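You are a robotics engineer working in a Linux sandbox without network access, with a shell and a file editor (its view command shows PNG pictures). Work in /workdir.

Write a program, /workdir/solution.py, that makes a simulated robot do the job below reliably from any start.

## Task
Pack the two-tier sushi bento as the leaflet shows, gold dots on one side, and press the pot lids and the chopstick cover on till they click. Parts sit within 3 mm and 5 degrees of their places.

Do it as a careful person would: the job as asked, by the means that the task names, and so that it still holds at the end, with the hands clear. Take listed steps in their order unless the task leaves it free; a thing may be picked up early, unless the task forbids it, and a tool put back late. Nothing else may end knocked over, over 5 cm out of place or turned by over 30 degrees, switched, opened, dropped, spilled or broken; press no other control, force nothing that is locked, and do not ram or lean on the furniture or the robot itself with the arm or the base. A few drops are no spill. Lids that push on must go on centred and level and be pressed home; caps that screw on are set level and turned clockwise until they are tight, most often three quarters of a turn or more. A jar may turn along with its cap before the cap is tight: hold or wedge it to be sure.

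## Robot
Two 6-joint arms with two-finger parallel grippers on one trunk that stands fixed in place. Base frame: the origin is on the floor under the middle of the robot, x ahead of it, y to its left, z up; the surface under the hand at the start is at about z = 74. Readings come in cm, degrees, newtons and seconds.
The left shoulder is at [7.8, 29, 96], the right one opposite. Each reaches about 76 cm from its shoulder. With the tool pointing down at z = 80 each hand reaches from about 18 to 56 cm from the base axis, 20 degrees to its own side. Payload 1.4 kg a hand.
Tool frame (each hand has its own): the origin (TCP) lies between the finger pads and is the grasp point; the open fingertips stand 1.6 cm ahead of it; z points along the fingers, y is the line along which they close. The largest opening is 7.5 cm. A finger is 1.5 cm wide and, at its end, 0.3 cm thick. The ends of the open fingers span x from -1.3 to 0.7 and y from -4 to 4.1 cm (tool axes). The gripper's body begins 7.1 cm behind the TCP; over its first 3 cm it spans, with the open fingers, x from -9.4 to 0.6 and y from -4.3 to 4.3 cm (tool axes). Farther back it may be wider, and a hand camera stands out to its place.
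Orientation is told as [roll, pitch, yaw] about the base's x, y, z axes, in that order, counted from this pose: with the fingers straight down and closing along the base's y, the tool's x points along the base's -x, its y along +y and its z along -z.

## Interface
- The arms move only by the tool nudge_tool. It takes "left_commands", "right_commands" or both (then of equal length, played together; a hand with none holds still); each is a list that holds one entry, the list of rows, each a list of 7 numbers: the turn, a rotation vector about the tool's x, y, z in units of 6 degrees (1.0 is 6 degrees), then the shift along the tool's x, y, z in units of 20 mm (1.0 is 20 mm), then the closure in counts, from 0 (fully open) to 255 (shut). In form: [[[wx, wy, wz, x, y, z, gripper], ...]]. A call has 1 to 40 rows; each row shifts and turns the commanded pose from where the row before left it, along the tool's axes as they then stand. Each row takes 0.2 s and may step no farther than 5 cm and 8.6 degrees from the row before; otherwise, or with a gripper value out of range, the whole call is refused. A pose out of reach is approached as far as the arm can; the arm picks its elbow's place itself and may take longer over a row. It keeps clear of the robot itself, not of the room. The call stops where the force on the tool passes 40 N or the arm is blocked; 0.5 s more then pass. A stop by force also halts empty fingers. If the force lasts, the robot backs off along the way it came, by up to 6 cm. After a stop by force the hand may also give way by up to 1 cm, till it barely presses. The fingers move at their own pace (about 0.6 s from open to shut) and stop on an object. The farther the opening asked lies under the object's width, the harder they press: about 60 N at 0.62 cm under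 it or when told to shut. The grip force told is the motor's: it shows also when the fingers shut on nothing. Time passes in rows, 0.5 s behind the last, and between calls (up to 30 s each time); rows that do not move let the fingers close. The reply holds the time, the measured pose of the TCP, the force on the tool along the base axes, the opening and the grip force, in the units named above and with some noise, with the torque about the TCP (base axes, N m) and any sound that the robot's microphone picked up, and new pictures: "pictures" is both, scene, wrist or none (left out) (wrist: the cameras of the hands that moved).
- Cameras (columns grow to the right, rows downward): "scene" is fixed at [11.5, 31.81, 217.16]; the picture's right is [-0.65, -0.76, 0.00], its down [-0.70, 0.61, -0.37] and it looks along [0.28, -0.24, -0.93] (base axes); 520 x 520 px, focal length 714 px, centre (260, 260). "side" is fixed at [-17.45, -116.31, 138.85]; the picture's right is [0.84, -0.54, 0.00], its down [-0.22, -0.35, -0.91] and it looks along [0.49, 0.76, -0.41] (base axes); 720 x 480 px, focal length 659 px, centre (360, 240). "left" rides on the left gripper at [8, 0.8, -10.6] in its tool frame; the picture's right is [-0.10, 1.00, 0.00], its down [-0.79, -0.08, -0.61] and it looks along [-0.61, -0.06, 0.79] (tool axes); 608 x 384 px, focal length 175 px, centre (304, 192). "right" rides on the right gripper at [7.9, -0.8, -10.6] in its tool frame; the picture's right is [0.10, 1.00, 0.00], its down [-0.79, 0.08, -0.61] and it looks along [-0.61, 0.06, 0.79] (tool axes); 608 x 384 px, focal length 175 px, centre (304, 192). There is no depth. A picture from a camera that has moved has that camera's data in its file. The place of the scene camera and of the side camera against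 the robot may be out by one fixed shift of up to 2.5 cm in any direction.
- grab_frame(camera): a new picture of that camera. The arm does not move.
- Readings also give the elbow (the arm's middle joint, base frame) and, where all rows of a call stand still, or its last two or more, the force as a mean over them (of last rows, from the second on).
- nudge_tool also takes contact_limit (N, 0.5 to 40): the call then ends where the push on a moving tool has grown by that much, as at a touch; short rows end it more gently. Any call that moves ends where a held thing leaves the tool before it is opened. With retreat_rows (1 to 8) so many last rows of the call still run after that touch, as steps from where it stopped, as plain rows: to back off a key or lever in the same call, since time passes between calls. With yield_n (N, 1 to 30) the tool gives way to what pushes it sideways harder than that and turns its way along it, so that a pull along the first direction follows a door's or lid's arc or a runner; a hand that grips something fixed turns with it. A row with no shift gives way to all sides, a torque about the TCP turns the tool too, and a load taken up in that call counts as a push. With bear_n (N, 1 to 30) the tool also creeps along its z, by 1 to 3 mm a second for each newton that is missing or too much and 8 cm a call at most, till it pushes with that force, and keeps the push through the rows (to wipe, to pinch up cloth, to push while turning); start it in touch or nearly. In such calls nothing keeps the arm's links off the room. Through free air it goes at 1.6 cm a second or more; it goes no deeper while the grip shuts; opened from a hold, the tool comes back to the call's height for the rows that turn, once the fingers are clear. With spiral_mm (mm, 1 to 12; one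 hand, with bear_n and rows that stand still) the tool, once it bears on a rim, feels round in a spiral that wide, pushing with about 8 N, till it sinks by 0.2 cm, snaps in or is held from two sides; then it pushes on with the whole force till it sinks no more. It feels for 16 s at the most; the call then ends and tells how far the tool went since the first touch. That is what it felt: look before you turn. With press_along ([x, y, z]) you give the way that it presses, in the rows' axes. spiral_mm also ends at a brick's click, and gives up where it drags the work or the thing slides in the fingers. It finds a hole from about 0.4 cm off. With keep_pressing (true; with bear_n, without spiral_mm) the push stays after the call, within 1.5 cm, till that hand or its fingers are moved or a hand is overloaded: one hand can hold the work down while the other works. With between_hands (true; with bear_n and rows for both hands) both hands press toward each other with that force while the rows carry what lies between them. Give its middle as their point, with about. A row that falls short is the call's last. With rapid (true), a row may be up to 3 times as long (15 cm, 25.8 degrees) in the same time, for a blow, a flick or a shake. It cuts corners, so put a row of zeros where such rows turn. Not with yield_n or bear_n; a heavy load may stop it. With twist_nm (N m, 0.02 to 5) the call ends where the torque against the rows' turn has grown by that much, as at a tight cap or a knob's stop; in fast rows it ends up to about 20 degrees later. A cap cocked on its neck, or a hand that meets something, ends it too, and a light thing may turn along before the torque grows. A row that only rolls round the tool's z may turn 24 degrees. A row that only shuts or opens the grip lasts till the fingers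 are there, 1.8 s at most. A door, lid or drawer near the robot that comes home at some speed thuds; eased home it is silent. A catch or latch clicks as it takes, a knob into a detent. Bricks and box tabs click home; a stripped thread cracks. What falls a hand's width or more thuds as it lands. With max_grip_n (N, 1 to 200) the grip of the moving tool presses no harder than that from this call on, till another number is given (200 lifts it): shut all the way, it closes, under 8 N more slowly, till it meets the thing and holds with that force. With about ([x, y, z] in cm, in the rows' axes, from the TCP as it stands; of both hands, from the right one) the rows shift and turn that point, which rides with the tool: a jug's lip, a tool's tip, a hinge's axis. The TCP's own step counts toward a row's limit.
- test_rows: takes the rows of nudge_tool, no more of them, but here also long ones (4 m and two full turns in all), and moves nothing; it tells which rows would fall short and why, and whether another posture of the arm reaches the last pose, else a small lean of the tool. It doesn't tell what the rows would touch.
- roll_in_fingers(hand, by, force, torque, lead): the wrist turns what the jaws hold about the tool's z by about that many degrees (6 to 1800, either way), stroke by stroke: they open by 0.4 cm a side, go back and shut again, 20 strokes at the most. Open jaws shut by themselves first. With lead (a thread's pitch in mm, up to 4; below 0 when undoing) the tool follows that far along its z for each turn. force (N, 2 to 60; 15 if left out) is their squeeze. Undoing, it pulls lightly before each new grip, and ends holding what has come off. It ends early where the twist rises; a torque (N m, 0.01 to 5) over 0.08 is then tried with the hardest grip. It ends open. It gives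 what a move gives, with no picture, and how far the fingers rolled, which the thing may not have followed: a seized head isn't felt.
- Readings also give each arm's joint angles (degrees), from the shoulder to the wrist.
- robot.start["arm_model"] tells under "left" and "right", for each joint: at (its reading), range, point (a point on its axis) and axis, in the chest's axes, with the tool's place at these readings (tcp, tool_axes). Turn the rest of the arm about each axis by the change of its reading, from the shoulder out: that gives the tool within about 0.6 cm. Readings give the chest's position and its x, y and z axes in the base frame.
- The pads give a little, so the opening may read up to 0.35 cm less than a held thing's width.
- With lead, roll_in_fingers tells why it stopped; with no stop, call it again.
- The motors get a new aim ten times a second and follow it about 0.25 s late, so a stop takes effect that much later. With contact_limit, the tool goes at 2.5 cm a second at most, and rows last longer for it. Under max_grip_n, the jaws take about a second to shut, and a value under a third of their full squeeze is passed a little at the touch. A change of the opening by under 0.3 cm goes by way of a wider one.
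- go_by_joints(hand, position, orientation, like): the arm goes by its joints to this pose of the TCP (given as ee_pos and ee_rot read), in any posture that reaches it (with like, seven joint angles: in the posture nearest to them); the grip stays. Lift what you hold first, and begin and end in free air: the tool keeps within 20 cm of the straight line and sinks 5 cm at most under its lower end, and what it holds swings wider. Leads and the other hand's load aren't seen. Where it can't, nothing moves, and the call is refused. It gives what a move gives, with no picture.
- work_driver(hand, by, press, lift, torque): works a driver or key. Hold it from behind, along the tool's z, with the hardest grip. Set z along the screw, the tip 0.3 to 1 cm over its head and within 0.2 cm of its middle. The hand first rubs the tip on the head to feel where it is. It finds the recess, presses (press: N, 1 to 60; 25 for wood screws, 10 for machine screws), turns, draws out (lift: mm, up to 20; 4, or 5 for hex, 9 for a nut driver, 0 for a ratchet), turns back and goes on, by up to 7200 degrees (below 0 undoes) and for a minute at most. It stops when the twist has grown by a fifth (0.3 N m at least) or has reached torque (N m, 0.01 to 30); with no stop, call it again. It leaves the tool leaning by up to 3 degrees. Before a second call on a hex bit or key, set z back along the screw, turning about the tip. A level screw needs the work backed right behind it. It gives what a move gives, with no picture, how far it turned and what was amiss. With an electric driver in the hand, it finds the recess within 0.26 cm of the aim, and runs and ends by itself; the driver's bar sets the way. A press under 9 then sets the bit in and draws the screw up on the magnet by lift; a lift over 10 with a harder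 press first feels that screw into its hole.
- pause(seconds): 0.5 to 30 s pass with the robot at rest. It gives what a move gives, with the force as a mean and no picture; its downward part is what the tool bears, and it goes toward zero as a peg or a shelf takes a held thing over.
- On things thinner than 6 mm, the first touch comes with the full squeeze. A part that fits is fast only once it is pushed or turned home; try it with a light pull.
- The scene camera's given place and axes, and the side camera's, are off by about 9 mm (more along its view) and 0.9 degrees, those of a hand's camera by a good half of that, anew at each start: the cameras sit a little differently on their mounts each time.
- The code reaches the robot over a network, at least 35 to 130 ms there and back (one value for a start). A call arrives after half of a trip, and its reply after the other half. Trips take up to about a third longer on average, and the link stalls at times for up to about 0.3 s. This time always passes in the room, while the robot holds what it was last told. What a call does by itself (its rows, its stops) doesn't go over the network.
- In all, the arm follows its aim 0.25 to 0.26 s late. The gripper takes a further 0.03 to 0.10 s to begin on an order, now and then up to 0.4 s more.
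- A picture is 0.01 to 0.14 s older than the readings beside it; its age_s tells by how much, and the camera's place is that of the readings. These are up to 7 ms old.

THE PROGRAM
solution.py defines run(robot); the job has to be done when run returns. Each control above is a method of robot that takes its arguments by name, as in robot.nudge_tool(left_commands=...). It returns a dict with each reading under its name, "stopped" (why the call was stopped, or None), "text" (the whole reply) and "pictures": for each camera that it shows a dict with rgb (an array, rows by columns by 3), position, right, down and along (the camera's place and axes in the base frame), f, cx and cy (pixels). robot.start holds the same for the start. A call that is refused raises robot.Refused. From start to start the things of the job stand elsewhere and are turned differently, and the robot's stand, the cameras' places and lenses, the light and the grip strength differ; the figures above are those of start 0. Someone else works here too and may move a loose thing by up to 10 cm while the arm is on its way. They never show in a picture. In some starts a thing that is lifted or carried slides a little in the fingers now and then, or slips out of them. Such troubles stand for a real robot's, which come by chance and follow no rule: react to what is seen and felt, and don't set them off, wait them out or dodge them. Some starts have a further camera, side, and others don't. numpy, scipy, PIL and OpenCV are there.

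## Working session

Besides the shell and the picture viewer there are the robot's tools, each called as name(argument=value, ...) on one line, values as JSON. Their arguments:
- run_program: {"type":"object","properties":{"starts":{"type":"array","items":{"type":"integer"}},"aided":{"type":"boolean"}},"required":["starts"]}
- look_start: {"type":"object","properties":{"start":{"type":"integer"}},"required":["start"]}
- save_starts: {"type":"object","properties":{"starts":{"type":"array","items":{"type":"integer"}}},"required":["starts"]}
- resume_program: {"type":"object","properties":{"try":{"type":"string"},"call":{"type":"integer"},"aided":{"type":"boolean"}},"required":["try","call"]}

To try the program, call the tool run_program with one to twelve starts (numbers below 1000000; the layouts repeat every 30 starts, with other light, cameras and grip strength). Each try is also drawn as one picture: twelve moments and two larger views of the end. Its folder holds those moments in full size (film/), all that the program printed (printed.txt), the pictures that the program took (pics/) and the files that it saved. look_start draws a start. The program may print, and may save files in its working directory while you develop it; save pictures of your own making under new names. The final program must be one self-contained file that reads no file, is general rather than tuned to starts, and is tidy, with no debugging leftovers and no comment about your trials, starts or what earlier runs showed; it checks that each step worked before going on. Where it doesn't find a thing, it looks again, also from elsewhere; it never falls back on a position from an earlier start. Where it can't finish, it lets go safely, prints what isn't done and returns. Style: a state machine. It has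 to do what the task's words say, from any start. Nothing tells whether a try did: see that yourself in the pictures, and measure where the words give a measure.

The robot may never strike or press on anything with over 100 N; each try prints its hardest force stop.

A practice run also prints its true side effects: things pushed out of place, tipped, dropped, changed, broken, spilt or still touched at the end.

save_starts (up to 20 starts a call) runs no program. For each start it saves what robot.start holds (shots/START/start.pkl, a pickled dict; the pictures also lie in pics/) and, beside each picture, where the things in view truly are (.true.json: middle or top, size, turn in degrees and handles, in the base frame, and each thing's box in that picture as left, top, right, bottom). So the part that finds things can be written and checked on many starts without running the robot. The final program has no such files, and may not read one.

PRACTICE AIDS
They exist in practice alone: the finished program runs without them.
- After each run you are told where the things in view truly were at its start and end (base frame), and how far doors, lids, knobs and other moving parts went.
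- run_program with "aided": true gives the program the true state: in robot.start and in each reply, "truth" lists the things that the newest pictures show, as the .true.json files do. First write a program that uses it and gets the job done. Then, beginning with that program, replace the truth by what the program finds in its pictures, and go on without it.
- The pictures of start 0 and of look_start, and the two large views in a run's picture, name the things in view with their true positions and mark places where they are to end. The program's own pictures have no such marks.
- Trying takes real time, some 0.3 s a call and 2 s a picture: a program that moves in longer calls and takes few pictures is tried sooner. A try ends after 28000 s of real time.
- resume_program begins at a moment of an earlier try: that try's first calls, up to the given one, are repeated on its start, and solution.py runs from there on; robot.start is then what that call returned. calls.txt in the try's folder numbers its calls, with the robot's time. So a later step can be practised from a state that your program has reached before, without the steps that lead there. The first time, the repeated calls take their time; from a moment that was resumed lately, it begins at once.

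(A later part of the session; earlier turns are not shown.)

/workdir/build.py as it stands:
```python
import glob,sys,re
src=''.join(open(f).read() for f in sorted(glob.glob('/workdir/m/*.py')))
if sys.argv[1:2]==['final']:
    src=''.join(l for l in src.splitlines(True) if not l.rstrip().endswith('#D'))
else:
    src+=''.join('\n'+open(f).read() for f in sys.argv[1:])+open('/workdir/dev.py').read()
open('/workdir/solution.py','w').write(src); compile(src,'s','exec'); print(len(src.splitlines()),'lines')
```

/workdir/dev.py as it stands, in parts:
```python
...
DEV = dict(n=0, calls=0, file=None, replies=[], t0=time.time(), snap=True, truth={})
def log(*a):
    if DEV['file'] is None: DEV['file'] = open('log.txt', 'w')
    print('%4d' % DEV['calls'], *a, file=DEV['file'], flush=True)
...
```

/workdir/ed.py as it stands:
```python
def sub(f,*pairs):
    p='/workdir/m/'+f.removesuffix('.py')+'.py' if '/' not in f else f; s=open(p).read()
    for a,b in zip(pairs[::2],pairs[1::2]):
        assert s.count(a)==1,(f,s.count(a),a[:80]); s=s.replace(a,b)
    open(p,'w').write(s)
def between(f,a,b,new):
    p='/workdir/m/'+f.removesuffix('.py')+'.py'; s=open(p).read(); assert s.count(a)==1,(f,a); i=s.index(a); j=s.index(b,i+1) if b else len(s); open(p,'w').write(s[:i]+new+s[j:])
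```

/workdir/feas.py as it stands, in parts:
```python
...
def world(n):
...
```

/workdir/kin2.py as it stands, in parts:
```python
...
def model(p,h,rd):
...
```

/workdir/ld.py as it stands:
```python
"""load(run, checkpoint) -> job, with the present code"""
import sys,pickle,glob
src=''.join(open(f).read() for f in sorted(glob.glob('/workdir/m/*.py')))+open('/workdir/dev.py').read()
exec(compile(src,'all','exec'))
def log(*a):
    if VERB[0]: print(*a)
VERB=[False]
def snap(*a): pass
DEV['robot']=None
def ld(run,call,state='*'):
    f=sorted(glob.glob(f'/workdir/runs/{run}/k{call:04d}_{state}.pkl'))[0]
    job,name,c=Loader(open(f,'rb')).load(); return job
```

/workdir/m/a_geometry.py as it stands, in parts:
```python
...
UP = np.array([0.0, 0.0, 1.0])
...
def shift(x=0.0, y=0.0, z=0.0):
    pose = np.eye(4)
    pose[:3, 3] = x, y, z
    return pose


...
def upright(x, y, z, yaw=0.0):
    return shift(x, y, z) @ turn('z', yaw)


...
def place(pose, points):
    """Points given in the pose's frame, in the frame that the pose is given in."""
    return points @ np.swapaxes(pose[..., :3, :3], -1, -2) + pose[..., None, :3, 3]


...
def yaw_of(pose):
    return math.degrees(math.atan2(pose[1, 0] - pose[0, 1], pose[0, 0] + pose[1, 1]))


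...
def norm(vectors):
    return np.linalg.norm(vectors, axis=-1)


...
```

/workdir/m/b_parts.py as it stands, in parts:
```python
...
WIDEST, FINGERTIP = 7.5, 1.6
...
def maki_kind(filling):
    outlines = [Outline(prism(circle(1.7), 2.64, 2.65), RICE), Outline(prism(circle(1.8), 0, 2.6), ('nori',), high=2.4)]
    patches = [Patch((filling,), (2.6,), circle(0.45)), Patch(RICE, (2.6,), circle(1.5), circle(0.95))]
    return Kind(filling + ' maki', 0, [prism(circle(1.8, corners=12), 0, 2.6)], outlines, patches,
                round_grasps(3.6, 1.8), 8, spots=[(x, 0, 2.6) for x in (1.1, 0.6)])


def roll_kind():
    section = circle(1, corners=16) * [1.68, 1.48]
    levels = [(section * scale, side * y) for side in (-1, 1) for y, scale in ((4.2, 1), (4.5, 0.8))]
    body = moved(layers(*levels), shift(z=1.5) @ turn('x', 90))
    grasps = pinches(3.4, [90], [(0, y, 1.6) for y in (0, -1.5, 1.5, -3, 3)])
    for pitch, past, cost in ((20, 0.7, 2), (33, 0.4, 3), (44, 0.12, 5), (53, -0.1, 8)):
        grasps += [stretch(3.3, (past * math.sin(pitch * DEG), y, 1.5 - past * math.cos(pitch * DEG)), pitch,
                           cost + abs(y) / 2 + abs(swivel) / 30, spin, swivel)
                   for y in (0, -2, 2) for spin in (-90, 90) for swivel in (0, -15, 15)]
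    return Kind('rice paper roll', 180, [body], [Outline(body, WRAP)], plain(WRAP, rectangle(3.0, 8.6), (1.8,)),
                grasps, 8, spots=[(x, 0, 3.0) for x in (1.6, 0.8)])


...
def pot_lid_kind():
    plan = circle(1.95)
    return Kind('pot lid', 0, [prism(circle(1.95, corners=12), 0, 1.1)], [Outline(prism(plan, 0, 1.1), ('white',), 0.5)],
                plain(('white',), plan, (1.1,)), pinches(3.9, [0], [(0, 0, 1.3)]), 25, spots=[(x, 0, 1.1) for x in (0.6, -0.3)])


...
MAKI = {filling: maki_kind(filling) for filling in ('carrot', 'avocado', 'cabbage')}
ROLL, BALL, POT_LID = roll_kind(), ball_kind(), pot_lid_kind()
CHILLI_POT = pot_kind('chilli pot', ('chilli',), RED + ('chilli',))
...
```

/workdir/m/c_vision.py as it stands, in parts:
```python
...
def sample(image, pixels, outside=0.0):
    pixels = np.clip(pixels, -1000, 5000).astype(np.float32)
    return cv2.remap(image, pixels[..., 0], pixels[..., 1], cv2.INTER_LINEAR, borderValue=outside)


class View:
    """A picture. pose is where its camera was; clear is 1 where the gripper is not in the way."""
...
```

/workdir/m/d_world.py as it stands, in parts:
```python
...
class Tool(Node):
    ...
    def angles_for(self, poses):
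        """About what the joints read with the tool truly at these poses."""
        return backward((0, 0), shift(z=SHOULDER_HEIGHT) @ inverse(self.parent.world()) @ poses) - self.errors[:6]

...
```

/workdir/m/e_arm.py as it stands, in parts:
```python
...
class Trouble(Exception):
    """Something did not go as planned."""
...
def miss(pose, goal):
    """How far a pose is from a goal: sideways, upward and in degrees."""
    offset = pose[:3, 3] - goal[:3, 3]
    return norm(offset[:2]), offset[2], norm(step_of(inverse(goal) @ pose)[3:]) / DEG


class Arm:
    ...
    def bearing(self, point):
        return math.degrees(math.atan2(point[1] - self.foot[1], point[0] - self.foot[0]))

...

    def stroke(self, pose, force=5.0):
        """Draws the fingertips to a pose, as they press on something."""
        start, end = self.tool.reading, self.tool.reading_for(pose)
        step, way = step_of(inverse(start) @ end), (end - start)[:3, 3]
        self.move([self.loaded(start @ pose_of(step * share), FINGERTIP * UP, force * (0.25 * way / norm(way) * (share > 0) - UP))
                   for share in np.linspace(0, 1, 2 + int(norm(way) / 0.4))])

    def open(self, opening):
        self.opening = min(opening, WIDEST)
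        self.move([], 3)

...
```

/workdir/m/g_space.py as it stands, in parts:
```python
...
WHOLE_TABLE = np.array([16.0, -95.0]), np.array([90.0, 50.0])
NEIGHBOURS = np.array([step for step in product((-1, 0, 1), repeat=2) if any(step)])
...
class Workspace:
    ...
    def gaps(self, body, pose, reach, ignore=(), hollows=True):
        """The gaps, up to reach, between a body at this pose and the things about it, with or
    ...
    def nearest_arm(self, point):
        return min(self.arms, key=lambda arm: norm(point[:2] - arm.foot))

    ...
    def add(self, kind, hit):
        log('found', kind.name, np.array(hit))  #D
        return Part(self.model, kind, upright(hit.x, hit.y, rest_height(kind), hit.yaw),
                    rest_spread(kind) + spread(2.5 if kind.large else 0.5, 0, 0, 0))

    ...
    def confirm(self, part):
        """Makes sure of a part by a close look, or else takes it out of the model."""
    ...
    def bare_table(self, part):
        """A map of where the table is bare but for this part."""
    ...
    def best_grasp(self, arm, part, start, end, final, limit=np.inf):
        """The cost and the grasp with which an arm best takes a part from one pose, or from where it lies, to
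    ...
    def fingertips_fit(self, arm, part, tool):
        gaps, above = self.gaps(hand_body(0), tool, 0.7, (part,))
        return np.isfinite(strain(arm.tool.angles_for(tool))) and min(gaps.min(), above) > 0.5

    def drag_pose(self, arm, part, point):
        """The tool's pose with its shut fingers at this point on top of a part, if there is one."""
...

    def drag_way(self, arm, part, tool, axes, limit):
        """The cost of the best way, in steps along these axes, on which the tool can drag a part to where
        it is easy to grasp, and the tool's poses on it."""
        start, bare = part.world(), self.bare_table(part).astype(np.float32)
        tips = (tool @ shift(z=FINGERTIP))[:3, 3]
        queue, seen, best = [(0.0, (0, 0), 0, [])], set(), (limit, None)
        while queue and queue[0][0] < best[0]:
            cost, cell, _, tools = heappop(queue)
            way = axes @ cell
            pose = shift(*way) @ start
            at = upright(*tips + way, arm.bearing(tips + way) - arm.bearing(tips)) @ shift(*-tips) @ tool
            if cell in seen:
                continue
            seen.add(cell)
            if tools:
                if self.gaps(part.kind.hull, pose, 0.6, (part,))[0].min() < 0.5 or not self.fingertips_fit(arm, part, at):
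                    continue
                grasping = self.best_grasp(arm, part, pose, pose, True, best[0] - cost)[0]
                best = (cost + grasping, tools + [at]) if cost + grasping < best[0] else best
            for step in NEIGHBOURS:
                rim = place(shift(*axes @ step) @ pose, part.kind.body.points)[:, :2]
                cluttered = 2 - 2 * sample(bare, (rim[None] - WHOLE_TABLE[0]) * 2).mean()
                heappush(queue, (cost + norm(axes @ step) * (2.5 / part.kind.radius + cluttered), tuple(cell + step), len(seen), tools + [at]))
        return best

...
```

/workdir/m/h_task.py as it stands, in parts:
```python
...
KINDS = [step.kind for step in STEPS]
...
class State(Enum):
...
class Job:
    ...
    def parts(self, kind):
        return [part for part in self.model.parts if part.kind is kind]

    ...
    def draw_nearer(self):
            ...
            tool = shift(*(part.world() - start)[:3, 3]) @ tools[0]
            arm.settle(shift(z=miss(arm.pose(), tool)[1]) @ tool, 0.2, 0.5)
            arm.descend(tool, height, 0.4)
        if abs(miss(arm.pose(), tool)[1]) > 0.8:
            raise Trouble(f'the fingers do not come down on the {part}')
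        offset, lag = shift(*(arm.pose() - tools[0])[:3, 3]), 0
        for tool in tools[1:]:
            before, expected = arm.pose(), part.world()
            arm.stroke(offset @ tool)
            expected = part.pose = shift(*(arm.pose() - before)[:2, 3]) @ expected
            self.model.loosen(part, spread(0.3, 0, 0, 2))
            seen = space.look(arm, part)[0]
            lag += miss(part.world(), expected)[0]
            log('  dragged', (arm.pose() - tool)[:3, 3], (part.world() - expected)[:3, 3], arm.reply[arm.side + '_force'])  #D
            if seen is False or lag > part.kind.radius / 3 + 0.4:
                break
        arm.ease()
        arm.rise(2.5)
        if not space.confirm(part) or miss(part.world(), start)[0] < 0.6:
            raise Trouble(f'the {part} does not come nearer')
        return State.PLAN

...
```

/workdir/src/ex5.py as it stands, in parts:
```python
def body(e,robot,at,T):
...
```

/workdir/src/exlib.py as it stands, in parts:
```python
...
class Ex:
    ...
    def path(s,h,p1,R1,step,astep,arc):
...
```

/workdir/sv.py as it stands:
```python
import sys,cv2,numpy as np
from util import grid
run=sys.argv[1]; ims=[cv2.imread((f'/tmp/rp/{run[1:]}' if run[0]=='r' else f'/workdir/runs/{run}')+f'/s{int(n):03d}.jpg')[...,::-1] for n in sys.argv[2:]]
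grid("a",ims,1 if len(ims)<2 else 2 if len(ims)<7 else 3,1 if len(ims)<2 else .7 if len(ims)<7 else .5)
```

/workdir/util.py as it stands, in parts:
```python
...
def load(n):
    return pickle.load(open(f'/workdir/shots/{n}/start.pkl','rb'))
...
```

```bash
cd /workdir && python sv.py 026_start1 20 21 22 23; sed -n '/  49 drag/,/STATE LOCATE/p' runs/026_start18/log.txt | grep -v "match [^r]" | cut -c1-150 | tail -32
```

```text
  58     descend 1.59 aside 0.07 held 0.08 0.35 [-0.4, -0.3, 0.6]
  59     descend 0.90 aside 0.14 held 0.11 0.08 [-3.4, 1.5, 1.7]
  60     descend 0.47 aside 0.07 held 0.05 -0.02 [-1.5, 0.0, 0.9]
  61     descend 0.11 aside 0.07 held 0.08 0.03 [-0.9, -0.5, 1.1]
  62     descend 0.03 aside 0.13 held 0.12 0.32 [-0.6, -0.1, 0.6]
  63     descend -0.02 aside 0.22 held 0.32 0.65 [-2.0, 0.8, 0.9]
  64     descend -0.04 aside 0.21 held 0.54 1.06 [0.5, 0.3, 1.5]
  65     descend 0.01 aside 0.21 held 0.74 1.55 [1.7, -0.1, 1.7]
  68     match rice paper roll 21 0.81 chi 2 blur 6.1 [-0.14  0.27 -0.24  0.15  0.33 -1.44]
  68   snap 22 ['rice paper roll'] [True]
  68     TRUTH rice paper roll [0.82 0.63 0.23] yaw -1.7 lean 1.1/24
  68   dragged [ 0.09  0.02 -0.13] [-0.09  0.12 -0.02] [-2.1, -1.1, 3.9]
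  70     match rice paper roll 27 0.56 chi 0 blur 6.3 [ 0.02  0.14 -0.13  0.01  0.08  0.29]
  70   snap 23 ['rice paper roll'] [True]
  70     TRUTH rice paper roll [0.92 0.8  0.22] yaw -2.5 lean 1.2/24
  70   dragged [ 0.31  0.25 -0.12] [ 0.04  0.07 -0.  ] [-0.2, -1.4, 4.6]
  72     match rice paper roll 38 0.44 chi 0 blur 5.8 [ 0.06  0.04 -0.04 -0.06  0.1  -0.13]
  72     match rice paper roll 37 0.50 chi 0 blur 8.2 [ 0.08 -0.09 -0.1   0.16 -1.66 -0.39]
  72     match rice paper roll 38 0.42 chi 1 blur 20.1 [  0.31   0.02  -0.13   1.5  -13.19  -0.64]
  72     match rice paper roll 39 0.44 chi 0 blur 51.2 [ 0.24 -0.12 -0.02 -1.21 -6.71  0.04]
  72   snap 24 ['rice paper roll'] [False]
  72     TRUTH rice paper roll [0.91 0.91 0.22] yaw -2.5 lean 1.2/24
  72   dragged [ 0.23 -0.04 -0.11] [0. 0. 0.] [0.1, -0.9, 4.1]
  74     rise [-0.08  0.09  0.22]
  75     rise [0.   0.02 2.37]
  76   route 0.3 0 2
  77   swing left 19 [-10.12  62.74  35.55  31.21  -1.34   2.12] lead [-0.05 -0.03  0.6 ]
  78     match rice paper roll 66 0.71 chi 5 blur 4.0 [-0.34 -1.06  0.05 -0.21  0.17  1.36]
  78   snap 25 ['rice paper roll'] [True]
  78     TRUTH rice paper roll [0.64 0.11 0.2 ] yaw -0.6 lean 1.1/24
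  78 STATE PLAN 20 rice paper roll real 169
  78 STATE LOCATE 20 red tier real 169
```

View /workdir/v/a.png

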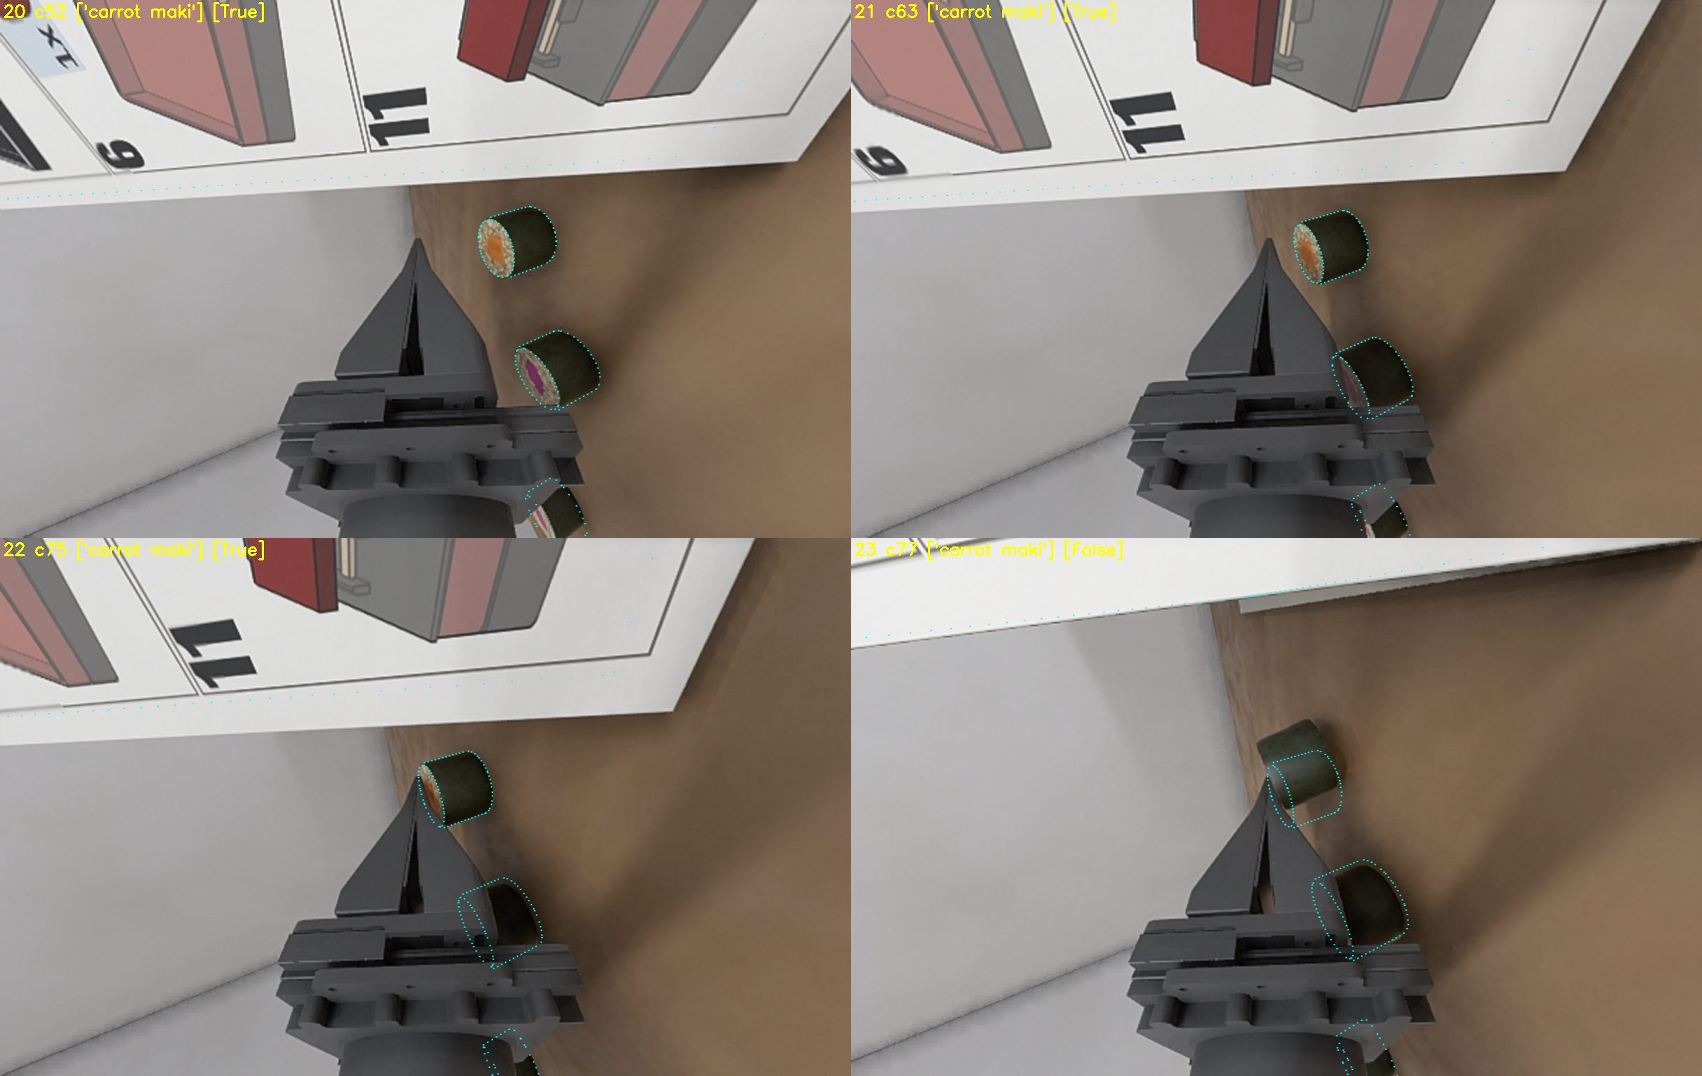

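```bash
cd /workdir && export OMP_NUM_THREADS=1 && cat > q8.py <<'EOF'
import sys,pickle,re,numpy as np
np.set_printoptions(suppress=True,precision=2,linewidth=200)
run=sys.argv[1]; name=sys.argv[2]; side=sys.argv[3]; a,b=int(sys.argv[4]),int(sys.argv[5])
L=pickle.load(open(f'runs/{run}/replies.pkl','rb'))
for n,args,o in L:
    if a<=o['call']<=b:
        t=o.get('truth'); t=(t['things'] if isinstance(t,dict) else t) or []
        p=np.array(o.get(side+'_ee_pos',[0,0,0])); c=[x for x in t if x['name']==name]
        c=min(c,key=lambda x:np.linalg.norm(np.array(x['centre'])-p)) if c else None
        print(o['call'],p,o.get(side+'_ee_rot'),o.get(side+'_force'),c and (c['centre'],c['yaw'],c['tilt']))
EOF
python q8.py 026_start1 'carrot maki' left 66 83; for n in 15 1 13 21; do echo == $n; grep -E " drag |STATE DRAW|does not come" runs/023_start$n/log.txt | cut -c1-120| head -12; done
```

```text
66 [77.43  9.71 78.78] [-69.1, 4.9, 90.2] [-2.0, 0.6, 0.6] ([77.8, 9.6, 75.3], 16.0, 0)
67 [77.7   9.63 78.78] [-70.1, 5.2, 90.1] [-1.5, -0.6, 0.6] ([77.8, 9.6, 75.3], 16.0, 0)
68 [77.66  9.59 78.5 ] [-70.0, 4.9, 90.1] [-0.5, 0.7, 1.4] ([77.8, 9.6, 75.3], 16.0, 0)
69 [77.66  9.64 78.47] [-70.6, 5.2, 90.0] [-2.1, 0.5, 0.4] ([77.8, 9.6, 75.3], 16.0, 0)
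70 [77.67  9.58 78.47] [-70.0, 5.0, 90.0] [-0.8, 0.8, 1.7] ([77.8, 9.6, 75.3], 16.0, 0)
71 [77.65  9.55 78.44] [-70.0, 5.0, 90.1] [-0.6, -0.2, 1.5] ([77.8, 9.6, 75.3], 16.0, 0)
72 [77.65  9.6  78.44] [-70.2, 5.1, 90.0] [-1.8, 0.0, 2.3] ([77.8, 9.6, 75.3], 16.0, 0)
73 [77.69  9.55 78.58] [-70.5, 5.1, 90.0] [1.6, -0.9, -0.3] ([77.8, 9.6, 75.3], 16.0, 0)
74 [77.75 10.28 78.23] [-69.9, 4.9, 90.6] [-1.0, -2.0, 4.2] ([77.8, 9.6, 75.3], 16.0, 1)
75 [77.75 10.29 78.23] [-69.9, 4.9, 90.6] [-1.1, -0.4, 4.0] ([77.8, 9.6, 75.3], 16.0, 1)
76 [78.31 12.44 78.16] [-69.5, 4.5, 92.9] [-0.7, 0.5, 4.4] ([78.1, 10.1, 75.8], 14.0, 18)
77 [78.31 12.45 78.14] [-69.5, 4.5, 92.9] [0.0, -0.2, 5.3] ([78.1, 10.1, 75.8], 14.0, 19)
78 [78.27 12.46 78.22] [-69.6, 4.7, 92.9] [-0.3, 0.3, 0.1] ([78.0, 9.9, 75.3], 16.0, 0)
79 [78.16 12.48 78.41] [-68.9, 4.5, 93.0] [1.2, -0.4, -0.2] ([78.0, 9.9, 75.3], 16.0, 0)
80 [78.3  12.45 80.99] [-69.4, 4.6, 92.9] [1.7, -0.6, -0.4] ([78.0, 9.9, 75.3], 16.0, 0)
81 [78.35 12.72 83.4 ] [-69.5, 4.7, 93.2] [4.7, -0.9, -1.4] ([78.0, 9.8, 75.3], 16.0, 0)
82 [71.39 14.02 85.89] [-6.2, -49.6, -6.9] [3.6, -1.0, -0.5] ([78.0, 9.8, 75.3], 16.0, 0)
83 [71.33 14.12 85.56] [-6.1, -49.4, -6.8] [1.1, -0.6, 0.5] ([78.0, 9.8, 75.3], 16.0, 0)
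== 15
 930 STATE DRAW_NEARER 20 cabbage maki real 1273
 930 drag [-16.38  86.44  18.36  18.25 -14.41 -97.56] [ 1.11 -0.68  2.85]
 972 STATE DRAW_NEARER 20 cabbage maki real 1305
 972 drag [-16.52  86.9   14.36  25.86 -13.72 -98.22] [ 1.11 -0.7   2.84]
1006 TROUBLE the cabbage maki does not come nearer
1012 STATE DRAW_NEARER 20 cabbage maki real 1344
1012 drag [-16.55  84.25  19.97  22.96 -13.73 -98.19] [ 1.18 -0.56  2.84]
1049 TROUBLE the cabbage maki does not come nearer
1055 STATE DRAW_NEARER 20 cabbage maki real 1384
1055 drag [-16.59  81.87  24.99  20.38 -13.72 -98.15] [ 1.16 -0.59  2.85]
1089 TROUBLE the cabbage maki does not come nearer
1095 STATE DRAW_NEARER 20 cabbage maki real 1425
== 1
 267 STATE DRAW_NEARER 20 carrot maki real 433
 267 drag [-15.96  89.35  19.2    5.2  -13.92 -92.86] [ 1.11 -0.69  2.84]
 298 TROUBLE the carrot maki does not come nearer
 304 STATE DRAW_NEARER 20 carrot maki real 490
 304 drag [-16.01  88.56  21.38   3.9  -13.93 -92.74] [ 1.05 -0.79  2.84]
 333 TROUBLE the carrot maki does not come nearer
 339 STATE DRAW_NEARER 20 carrot maki real 548
 339 drag [-16.13  87.98  18.93  11.07 -13.37 -93.52] [ 1.07 -0.75  2.84]
 371 STATE DRAW_NEARER 20 carrot maki real 599
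 371 drag [-16.31  86.94  17.5   17.65 -12.75 -94.27] [ 1.1  -0.71  2.85]
 399 TROUBLE the carrot maki does not come nearer
 405 STATE DRAW_NEARER 20 carrot maki real 664
== 13
 501 STATE DRAW_NEARER 20 cabbage maki real 813
 501 drag [-18.98  92.78  17.22   4.27 -15.16 -96.66] [ 0.43 -0.3   2.84]
 533 STATE DRAW_NEARER 20 cabbage maki real 862
 533 drag [-19.04  95.15  16.87  -1.78 -15.32 -95.46] [ 0.94 -0.91  2.85]
 567 STATE DRAW_NEARER 20 cabbage maki real 907
 567 drag [-19.24  91.02  17.6    9.87 -14.47 -97.38] [ 0.96 -0.88  2.85]
 597 TROUBLE the cabbage maki does not come nearer
 603 STATE DRAW_NEARER 20 cabbage maki real 955
 603 drag [-19.38  91.4   13.15  18.06 -13.94 -98.27] [ 0.93 -0.93  2.84]
 635 TROUBLE the cabbage maki does not come nearer
 641 STATE DRAW_NEARER 20 cabbage maki real 1008
 641 drag [-19.3   90.73  19.27   8.61 -14.49 -97.32] [ 0.55 -0.81  3.07]
== 21
 997 STATE DRAW_NEARER 20 chilli pot real 1383
 997 drag [-33.77  93.17  13.11  13.65 -13.18 -98.23] [ 1.45 -1.65  2.45]
1029 STATE DRAW_NEARER 20 chilli pot real 1417
1029 drag [-33.93  88.05  20.1   15.86 -12.57 -99.12] [ 1.35 -1.74  2.45]
1062 STATE DRAW_NEARER 20 chilli pot real 1455
1062 drag [-34.05  86.8   19.14  22.12 -11.88 -99.96] [ 1.15 -1.87  2.45]
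1750 STATE DRAW_NEARER 20 chopstick cover real 2216
1757 STATE DRAW_NEARER 20 chopstick cover real 2230
1764 STATE DRAW_NEARER 20 chopstick cover real 2243
1771 STATE DRAW_NEARER 20 chopstick cover real 2257
1778 STATE DRAW_NEARER 20 chopstick cover real 2270
```

```bash
cd /workdir && export OMP_NUM_THREADS=1 && python q8.py 023_start15 'cabbage maki' left 957 969;  python q8.py 023_start15 'cabbage maki' left 993 1003; python q8.py 023_start21 'chilli sauce pot' right 1016 1026
```

```text
957 [76.6   9.15 77.96] [58.8, -1.2, -122.9] [1.6, -0.6, 0.8] ([76.1, 9.1, 75.3], -148.0, 1)
958 [76.55  9.12 77.92] [58.8, -1.1, -123.0] [1.0, -1.1, 2.0] ([76.1, 9.1, 75.3], -148.0, 1)
959 [76.48  9.09 77.91] [58.4, -1.3, -122.9] [0.2, -0.9, 1.2] ([76.1, 9.1, 75.3], -148.0, 0)
960 [76.52  9.11 78.04] [58.3, -1.3, -122.9] [-0.4, 0.1, 0.0] ([76.1, 9.1, 75.3], -148.0, 0)
961 [76.7   9.03 77.94] [58.9, -1.1, -122.9] [0.3, -0.7, 0.9] ([76.1, 9.1, 75.3], -148.0, 0)
962 [76.2   9.24 78.04] [59.2, -1.0, -122.9] [1.6, -0.7, 0.1] ([75.8, 9.2, 75.3], -149.0, 0)
963 [75.59  9.32 78.03] [59.1, -1.1, -123.0] [1.7, -1.3, 0.8] ([75.6, 9.3, 75.3], -149.0, 0)
964 [75.    9.59 78.  ] [59.0, -1.1, -122.9] [0.6, -1.1, 0.2] ([75.5, 9.3, 75.3], -149.0, 0)
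965 [75.01  9.61 77.99] [59.2, -1.0, -122.9] [-0.9, 0.1, -0.5] ([75.5, 9.3, 75.3], -149.0, 0)
966 [74.92  9.65 78.59] [58.9, -1.1, -122.9] [0.7, -0.6, -0.9] ([75.5, 9.3, 75.3], -149.0, 0)
967 [74.99  9.67 80.44] [59.0, -1.1, -122.9] [1.3, -0.9, -0.3] ([75.5, 9.3, 75.3], -149.0, 0)
968 [74.97  9.68 82.95] [59.1, -1.1, -122.9] [1.5, -0.2, 0.0] ([75.5, 9.3, 75.3], -149.0, 0)
969 [70.27 11.01 83.81] [-3.5, -49.6, -15.2] [-0.5, -0.1, 0.1] ([75.5, 9.3, 75.3], -149.0, 0)
993 [75.92  9.37 78.06] [54.6, -1.5, -122.7] [-0.1, -0.2, 0.8] ([75.5, 9.3, 75.3], -150.0, 0)
994 [75.93  9.29 78.01] [54.9, -1.2, -122.8] [0.1, -0.2, 2.2] ([75.5, 9.3, 75.3], -150.0, 0)
995 [75.79  9.4  77.98] [53.8, -1.6, -122.7] [-2.5, 0.1, 1.4] ([75.5, 9.3, 75.3], -150.0, 0)
996 [75.94  9.29 78.1 ] [54.5, -1.4, -122.7] [-1.9, 1.4, 1.4] ([75.5, 9.3, 75.3], -149.0, 0)
997 [76.05  9.33 78.06] [54.7, -1.3, -122.7] [-0.2, 0.4, 1.0] ([75.5, 9.3, 75.3], -149.0, 0)
998 [75.55  9.47 78.12] [54.8, -1.3, -122.7] [1.5, -0.4, -0.2] ([75.4, 9.3, 75.3], -150.0, 0)
999 [74.9   9.66 78.1 ] [54.6, -1.4, -122.7] [1.6, -0.7, 0.1] ([75.3, 9.4, 75.3], -150.0, 0)
1000 [74.33  9.78 78.07] [55.2, -1.2, -122.7] [0.9, -0.2, 0.4] ([75.1, 9.4, 75.3], -150.0, 0)
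1001 [74.32  9.8  78.06] [55.5, -1.1, -122.7] [0.0, -2.1, 0.4] ([75.1, 9.4, 75.3], -150.0, 0)
1002 [74.09  9.88 78.65] [55.0, -1.2, -122.7] [0.4, 0.0, -0.3] ([75.1, 9.4, 75.3], -150.0, 0)
1003 [74.24  9.86 80.37] [55.3, -1.2, -122.7] [1.1, 0.2, -1.0] ([75.1, 9.4, 75.3], -150.0, 0)
1016 [ 68.22 -71.07  76.11] [67.0, 1.2, -139.2] [3.5, -1.9, -1.7] ([66.4, -70.1, 75.1], -157.0, 0)
1017 [ 68.23 -71.18  75.96] [67.0, 1.1, -139.3] [-1.0, 0.8, 1.6] ([66.4, -70.1, 75.1], -157.0, 0)
1018 [ 67.84 -70.92  76.03] [67.4, 1.3, -139.3] [0.5, -0.5, 0.0] ([66.2, -70.0, 75.1], -157.0, 0)
1019 [ 67.37 -70.6   76.06] [67.4, 1.3, -139.2] [1.5, -1.5, 0.7] ([65.8, -69.8, 75.1], -157.0, 0)
1020 [ 66.84 -70.25  76.07] [67.3, 1.3, -139.2] [1.1, -0.9, -0.2] ([65.5, -69.5, 75.1], -157.0, 0)
1021 [ 66.99 -70.3   76.23] [67.4, 1.3, -139.2] [-1.3, 0.1, 0.4] ([65.5, -69.5, 75.1], -157.0, 0)
1022 [ 66.94 -70.3   76.62] [67.4, 1.4, -139.2] [-0.2, 0.1, -1.1] ([65.5, -69.5, 75.1], -157.0, 0)
1023 [ 67.06 -70.31  79.04] [67.9, 1.5, -139.2] [0.7, -0.6, -0.2] ([65.5, -69.5, 75.1], -157.0, 0)
1024 [ 67.09 -70.31  81.08] [68.0, 1.6, -139.2] [1.4, 0.4, -0.9] ([65.5, -69.5, 75.1], -157.0, 0)
1025 [ 61.73 -66.26  82.4 ] [2.2, -45.2, -36.9] [3.8, -2.1, -0.6] ([65.5, -69.5, 75.1], -157.0, 0)
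1026 [ 61.73 -66.27  82.35] [2.2, -45.2, -36.9] [-0.9, 0.2, 0.4] ([65.5, -69.5, 75.1], -157.0, 0)
```

```bash
cd /workdir && export OMP_NUM_THREADS=1 && python - <<'EOF'
from ed import *
between('g_space', '    def drag_way(self', None, '''    def drag_way(self, arm, part, tool, steps, final, limit):
        """The cost of the best way, made of these steps, on which the tool can drag a part to where it is
        easy to grasp, and the tool's poses on it."""
        start, bare = part.world(), self.bare_table(part).astype(np.float32)
        tips = (tool @ shift(z=FINGERTIP))[:3, 3]
        queue, seen, best = [(0.0, (0, 0, 0), 0, [])], set(), (limit, None)
        while queue and queue[0][0] < best[0]:
            cost, way, _, tools = heappop(queue)
            if way in seen:
                continue
            seen.add(way)
            pose = shift(*way) @ start
            at = upright(*tips + way, arm.bearing(tips + way) - arm.bearing(tips)) @ shift(*-tips) @ tool
            if tools:
                if self.gaps(part.kind.hull, pose, 0.6, (part,))[0].min() < 0.5 or not self.fingertips_fit(arm, part, at):
                    continue
                grasping = self.best_grasp(arm, part, pose, pose, final, best[0] - cost)[0]
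                best = (cost + grasping, tools + [at]) if cost + grasping < best[0] else best
            for step in steps:
                edges = place(shift(*step) @ pose, part.kind.body.points)[:, :2]
                cluttered = 2 - 2 * sample(bare, (edges[None] - WHOLE_TABLE[0]) * 2).mean()
                rate = cluttered + (0.25 if part.kind.large else 0.5)
                heappush(queue, (cost + norm(step) * rate, tuple(way + step), len(seen), tools + [at]))
        return best

    def drag_plan(self, arm, part):
        """The tool's poses for dragging a part that is hard to grasp where it lies. A small part would tip
        over unless it is drawn straight away from the side on which the fingertips lie."""
        pose, best = part.world(), (50.0, None)
        final = part.kind.large or self.best_grasp(arm, part, None, pose, False)[1] is not None
        headings = [yaw_of(pose)] if part.kind.large else arm.bearing(pose[:3, 3]) + np.array([0, -25, 25, -50, 50])
        for spot, heading in product(part.kind.spots, headings):
            frame = upright(*pose[:3, 3], heading)
            steps = (2 * NEIGHBOURS if part.kind.large else np.array([[-1, 0]])) @ (frame[:3, :2].T * 64).round() / 64
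            tool = self.drag_pose(arm, part, (frame @ shift(*spot))[:3, 3] + 0.3 * UP)
            if tool is not None:
                cost, tools = self.drag_way(arm, part, tool, steps, final, best[0])
                best = (cost - 2, tools) if tools else best
        if best[1] is None:
            raise Trouble(f'the {part} is out of reach')
        return best[1]
''')
sub('e_arm', "def stroke(self, pose, force=5.0):", "def stroke(self, pose, force):")
sub('h_task', "arm.stroke(offset @ tool)", "arm.stroke(offset @ tool, 5 if part.kind.large else 3)", "lag > part.kind.radius / 3 + 0.4", "lag > part.kind.radius / 2 + 0.2",
 "miss(part.world(), start)[0] < 0.6:", "miss(part.world(), start)[0] < 0.3:")
sub('b_parts', "spots=[(x, 0, 2.6) for x in (1.1, 0.6)]", "spots=[(x, 0, 2.6) for x in (1.3, 1.0, 0.7)]")
EOF
cat > q9.py <<'EOF'
from ld import *
import lib
def scene(j,run,call):
    import json
    from PIL import Image
    L=pickle.load(open(f'/workdir/runs/{run}/replies.pkl','rb')); F=sorted(glob.glob(f'/workdir/runs/{run}/pics/*_scene.png'),key=lambda f:int(os.path.basename(f).split('_')[0])); k=0
    for n,a,o in L:
        if 'scene' in o['pictures']:
            if o['call']<=call: pic=dict(o['pictures']['scene'],rgb=np.array(Image.open(F[k]))[...,:3])
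            k+=1
    j.space.scene=View(pic,j.space.overhead_gain,j.space.overhead.world()); j.space.look_from_above=lambda:None
if __name__=='__main__':
  for run,call,kind in (('026_start13',48,CHILLI_POT),('026_start13',73,MAKI['cabbage']),('026_start1',83,MAKI['carrot']),('026_start18',78,ROLL)):
    j=ld(run,call); scene(j,run,call); sp=j.space; far=lambda p:min(math.dist(p.world()[:2,3],a.foot) for a in sp.arms); p=max(j.parts(kind),key=far); a=sp.nearest_arm(p.world()[:3,3])
    print(run,p,p.world()[:3,3],far(p),'stand',a.tool.parent.world()[:3,3],a.tool.errors[:6])
    for x in (2.2,1.8,1.3,1,.7):
        t=sp.drag_pose(a,p,(upright(*p.world()[:3,3],a.bearing(p.world()[:3,3]))@shift(x,0,p.kind.height+.3))[:3,3]); print('  ',x,t is not None and a.tool.angles_for(t))
    try:
        t0=time.time(); T=sp.drag_plan(a,p); print('   plan',len(T),((T[0]@shift(z=1.6))-p.world())[:3,3],(T[-1]-T[0])[:3,3],time.time()-t0)
    except Trouble as e: print(e)
EOF
python q9.py
```

```text
026_start13 chilli pot [ 68.21 -68.98  74.  ] 73.41670205306252 stand [  6.26 -30.01  96.15] [ 0.    0.06  0.32  0.05 -1.75 -1.51]
   2.2 False
   1.8 [-33.05  87.48  18.82   9.92  15.51  68.65]
   1.3 [-37.03  88.19  18.46  12.74   5.5  -86.07]
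   1 [-36.45  86.14  21.83   7.4    5.14 -56.59]
   0.7 [-36.47  84.62  25.03   5.72   5.15 -56.58]
   plan 6 [2.09 0.68 2.5 ] [-4.73 -1.5   0.  ] 0.5273218154907227
026_start13 cabbage maki [77.01  5.23 73.9 ] 75.20276836624949 stand [ 4.93 29.8  96.04] [-0.    0.17 -0.29 -1.9   0.88  1.35]
   2.2 False
   1.8 False
   1.3 False
   1 False
   0.7 [-19.02  97.2   16.07  -6.17  13.46  93.25]
the cabbage maki is out of reach
026_start1 carrot maki [78.83  9.87 74.  ] 75.55618858026689 stand [ 6.75 29.4  95.45] [ 0.   -0.47  0.1   2.59  0.55 -3.6 ]
   2.2 False
   1.8 False
   1.3 [-15.37  89.1   24.15  -2.24  12.95 100.03]
   1 [-15.37  87.72  27.1   -3.81  12.95 100.03]
   0.7 [-15.37  86.48  29.76  -5.24  12.95 100.02]
   plan 5 [1.28 0.22 2.9 ] [-3.94 -0.65  0.  ] 0.78769850730896
026_start18 rice paper roll [79.07 15.92 74.2 ] 74.4122672980131 stand [ 7.11 29.58 95.33] [ 0.   -0.26 -0.15  3.59  0.16 -1.78]
   2.2 [-10.93  86.07  32.89 -13.49 -14.95 -91.98]
   1.8 [-10.92  84.72  35.85 -15.1  -14.95 -91.98]
   1.3 [-10.92  83.18  39.24 -16.96 -14.95 -91.98]
   1 [-10.92  82.33  41.14 -18.01 -14.95 -91.98]
   0.7 [-10.92  81.51  42.97 -19.02 -14.95 -91.99]
the rice paper roll is out of reach
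```

```bash
cd /workdir && export OMP_NUM_THREADS=1 && python q8.py 026_start13 'cabbage maki' left 62 74; python - <<'EOF'
import pickle
L=pickle.load(open('/workdir/runs/026_start13/replies.pkl','rb'))
for n,a,o in L:
    if 68<=o['call']<=73: print(o['call'],o['left_joint angles'],len(a['left_commands'][0]))
EOF
python sv.py 026_start13 21 22
```

```text
62 [77.03  5.17 77.13] [-73.3, -0.7, 84.8] [-0.3, -0.4, 0.0] ([76.0, 5.4, 75.3], 22.0, 0)
63 [77.03  5.17 77.13] [-73.3, -0.7, 84.8] [-1.2, 0.2, 0.3] ([76.0, 5.4, 75.3], 22.0, 0)
64 [77.14  5.14 76.69] [-73.2, -0.8, 84.8] [1.6, -0.7, 0.0] ([76.0, 5.4, 75.3], 22.0, 0)
65 [77.2   5.06 76.52] [-73.2, -0.7, 84.8] [0.5, -0.1, 0.4] ([76.0, 5.4, 75.3], 22.0, 0)
66 [77.06  5.1  76.11] [-73.6, -0.8, 84.8] [0.5, 0.0, 0.1] ([76.0, 5.4, 75.3], 22.0, 0)
67 [77.01  5.14 75.68] [-73.9, -0.8, 84.5] [0.5, -1.2, -0.7] ([76.0, 5.4, 75.3], 22.0, 0)
68 [77.03  5.07 75.6 ] [-73.7, -0.8, 84.5] [0.4, -0.7, 0.2] ([76.0, 5.4, 75.3], 22.0, 0)
69 [76.96  5.08 75.6 ] [-73.8, -0.6, 84.5] [-0.3, 0.4, 0.0] ([76.0, 5.4, 75.3], 22.0, 0)
70 [76.91  5.12 74.94] [-72.8, -0.8, 84.7] [0.9, 0.4, 0.9] ([76.1, 5.4, 75.3], 22.0, 0)
71 [76.93  5.16 75.52] [-74.3, -0.5, 84.7] [-2.7, 0.8, 1.9] ([75.8, 5.5, 75.3], 22.0, 0)
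72 [77.06  5.13 75.63] [-74.3, -0.5, 84.7] [0.5, 0.0, 1.2] ([75.8, 5.5, 75.3], 22.0, 0)
73 [77.31  5.71 75.65] [-74.7, -0.2, 84.9] [2.2, 0.6, -0.1] ([76.2, 5.9, 75.3], 22.0, 0)
74 [77.12  5.79 78.06] [-74.3, -0.4, 85.1] [-2.9, 0.5, 0.9] ([76.0, 6.0, 75.3], 22.0, 0)
68 [19.0, 101.1, 0.0, 22.3, -16.7, 103.1, 93.1] 2
69 [19.0, 100.3, 0.0, 24.1, -17.8, 103.1, 93.2] 2
70 [19.0, 102.1, 0.0, 20.9, -15.3, 103.3, 93.3] 2
71 [18.9, 99.9, 0.0, 25.5, -19.3, 103.3, 93.3] 2
72 [18.9, 101.2, 0.0, 22.7, -17.7, 103.3, 93.3] 4
73 [18.4, 101.9, 0.0, 21.6, -17.8, 102.8, 93.3] 7
```

View /workdir/v/a.png

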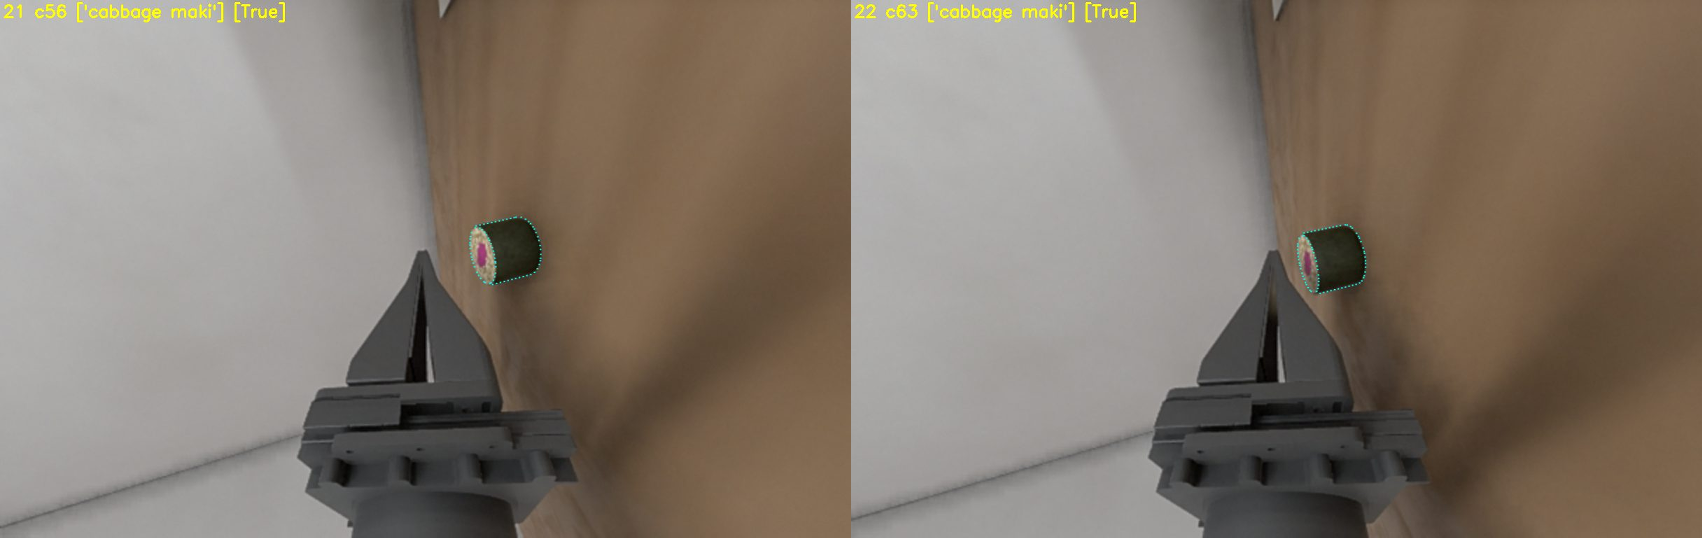

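```bash
cd /workdir && export OMP_NUM_THREADS=1 && python - <<'EOF'
from ed import *
sub('g_space', """                grasping = self.best_grasp(arm, part, pose, pose, final, best[0] - cost)[0]
                best = (cost + grasping, tools + [at]) if cost + grasping < best[0] else best
""", """                gain = math.dist(start[:2, 3], arm.foot) - math.dist(pose[:2, 3], arm.foot)
                total = cost + min(self.best_grasp(arm, part, pose, pose, final, best[0] - cost)[0], 50 - 4 * min(gain, 3))
                best = (total, tools + [at]) if total < best[0] else best
""", """        easy to grasp, and the tool's poses on it.""", """        easy to grasp, or at least a little nearer, and the tool's poses on it.""")
sub('b_parts', "for x in (1.3, 1.0, 0.7)]", "for x in (1.3, 0.8, 0.3, -0.2)]", "for x in (1.6, 0.8)]", "for x in (1.6, 0.8, 0.2)]", "for x in (0.6, -0.3)]", "for x in (0.8, 0, -0.6)]")
EOF
python q9.py; cat > x_q.py <<'EOF'


def hook(job, state):
    far = lambda p: min(math.dist(p.world()[:2, 3], a.foot) for a in job.space.arms)
    if state.name == 'CHOOSE' and 'todo' not in DEV:
        DEV['todo'] = [p for p in job.model.parts if p.kind.spots and not p.kind.large and far(p) > 70.5]; DEV['n_drag'] = 0
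        for i in range(20): job.placed[i] = True
    if 'todo' in DEV and state.name in ('CHOOSE', 'PLAN'):
        while DEV['todo']:
            job.part = p = DEV['todo'][-1]; job.index = KINDS.index(p.kind); DEV['n_drag'] += 1
            if DEV['n_drag'] < 6 and p in job.model.parts and job.space.confirm(p) and job.space.best_grasp(job.space.nearest_arm(p.world()[:3, 3]), p, None, p.world(), False)[1] is None:
                return State.DRAW_NEARER
            log('DRAG END', p, far(p), DEV['n_drag']); DEV['todo'].pop(); DEV['n_drag'] = 0
        return State.FINISH
    return state
EOF
python build.py x_q.py
```

```text
026_start13 chilli pot [ 68.21 -68.98  74.  ] 73.41670205306252 stand [  6.26 -30.01  96.15] [ 0.    0.06  0.32  0.05 -1.75 -1.51]
   2.2 False
   1.8 [-33.05  87.48  18.82   9.92  15.51  68.65]
   1.3 [-37.03  88.19  18.46  12.74   5.5  -86.07]
   1 [-36.45  86.14  21.83   7.4    5.14 -56.59]
   0.7 [-36.47  84.62  25.03   5.72   5.15 -56.58]
   plan 6 [2.09 0.68 2.5 ] [-4.73 -1.5   0.  ] 0.3339211940765381
026_start13 cabbage maki [77.01  5.23 73.9 ] 75.20276836624949 stand [ 4.93 29.8  96.04] [-0.    0.17 -0.29 -1.9   0.88  1.35]
   2.2 False
   1.8 False
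   1.3 False
   1 False
   0.7 [-19.02  97.2   16.07  -6.17  13.46  93.25]
   plan 6 [ 0.46 -1.22  2.9 ] [-1.8   4.61  0.  ] 0.5024478435516357
026_start1 carrot maki [78.83  9.87 74.  ] 75.55618858026689 stand [ 6.75 29.4  95.45] [ 0.   -0.47  0.1   2.59  0.55 -3.6 ]
   2.2 False
   1.8 False
   1.3 [-15.37  89.1   24.15  -2.24  12.95 100.03]
   1 [-15.37  87.72  27.1   -3.81  12.95 100.03]
   0.7 [-15.37  86.48  29.76  -5.24  12.95 100.02]
   plan 5 [1.28 0.22 2.9 ] [-3.94 -0.65  0.  ] 0.6054761409759521
026_start18 rice paper roll [79.07 15.92 74.2 ] 74.4122672980131 stand [ 7.11 29.58 95.33] [ 0.   -0.26 -0.15  3.59  0.16 -1.78]
   2.2 [-10.93  86.07  32.89 -13.49 -14.95 -91.98]
   1.8 [-10.92  84.72  35.85 -15.1  -14.95 -91.98]
   1.3 [-10.92  83.18  39.24 -16.96 -14.95 -91.98]
   1 [-10.92  82.33  41.14 -18.01 -14.95 -91.98]
   0.7 [-10.92  81.51  42.97 -19.02 -14.95 -91.99]
   plan 5 [0.19 0.05 3.3 ] [-3.86 -0.97  0.  ] 0.834017276763916
2449 lines
```

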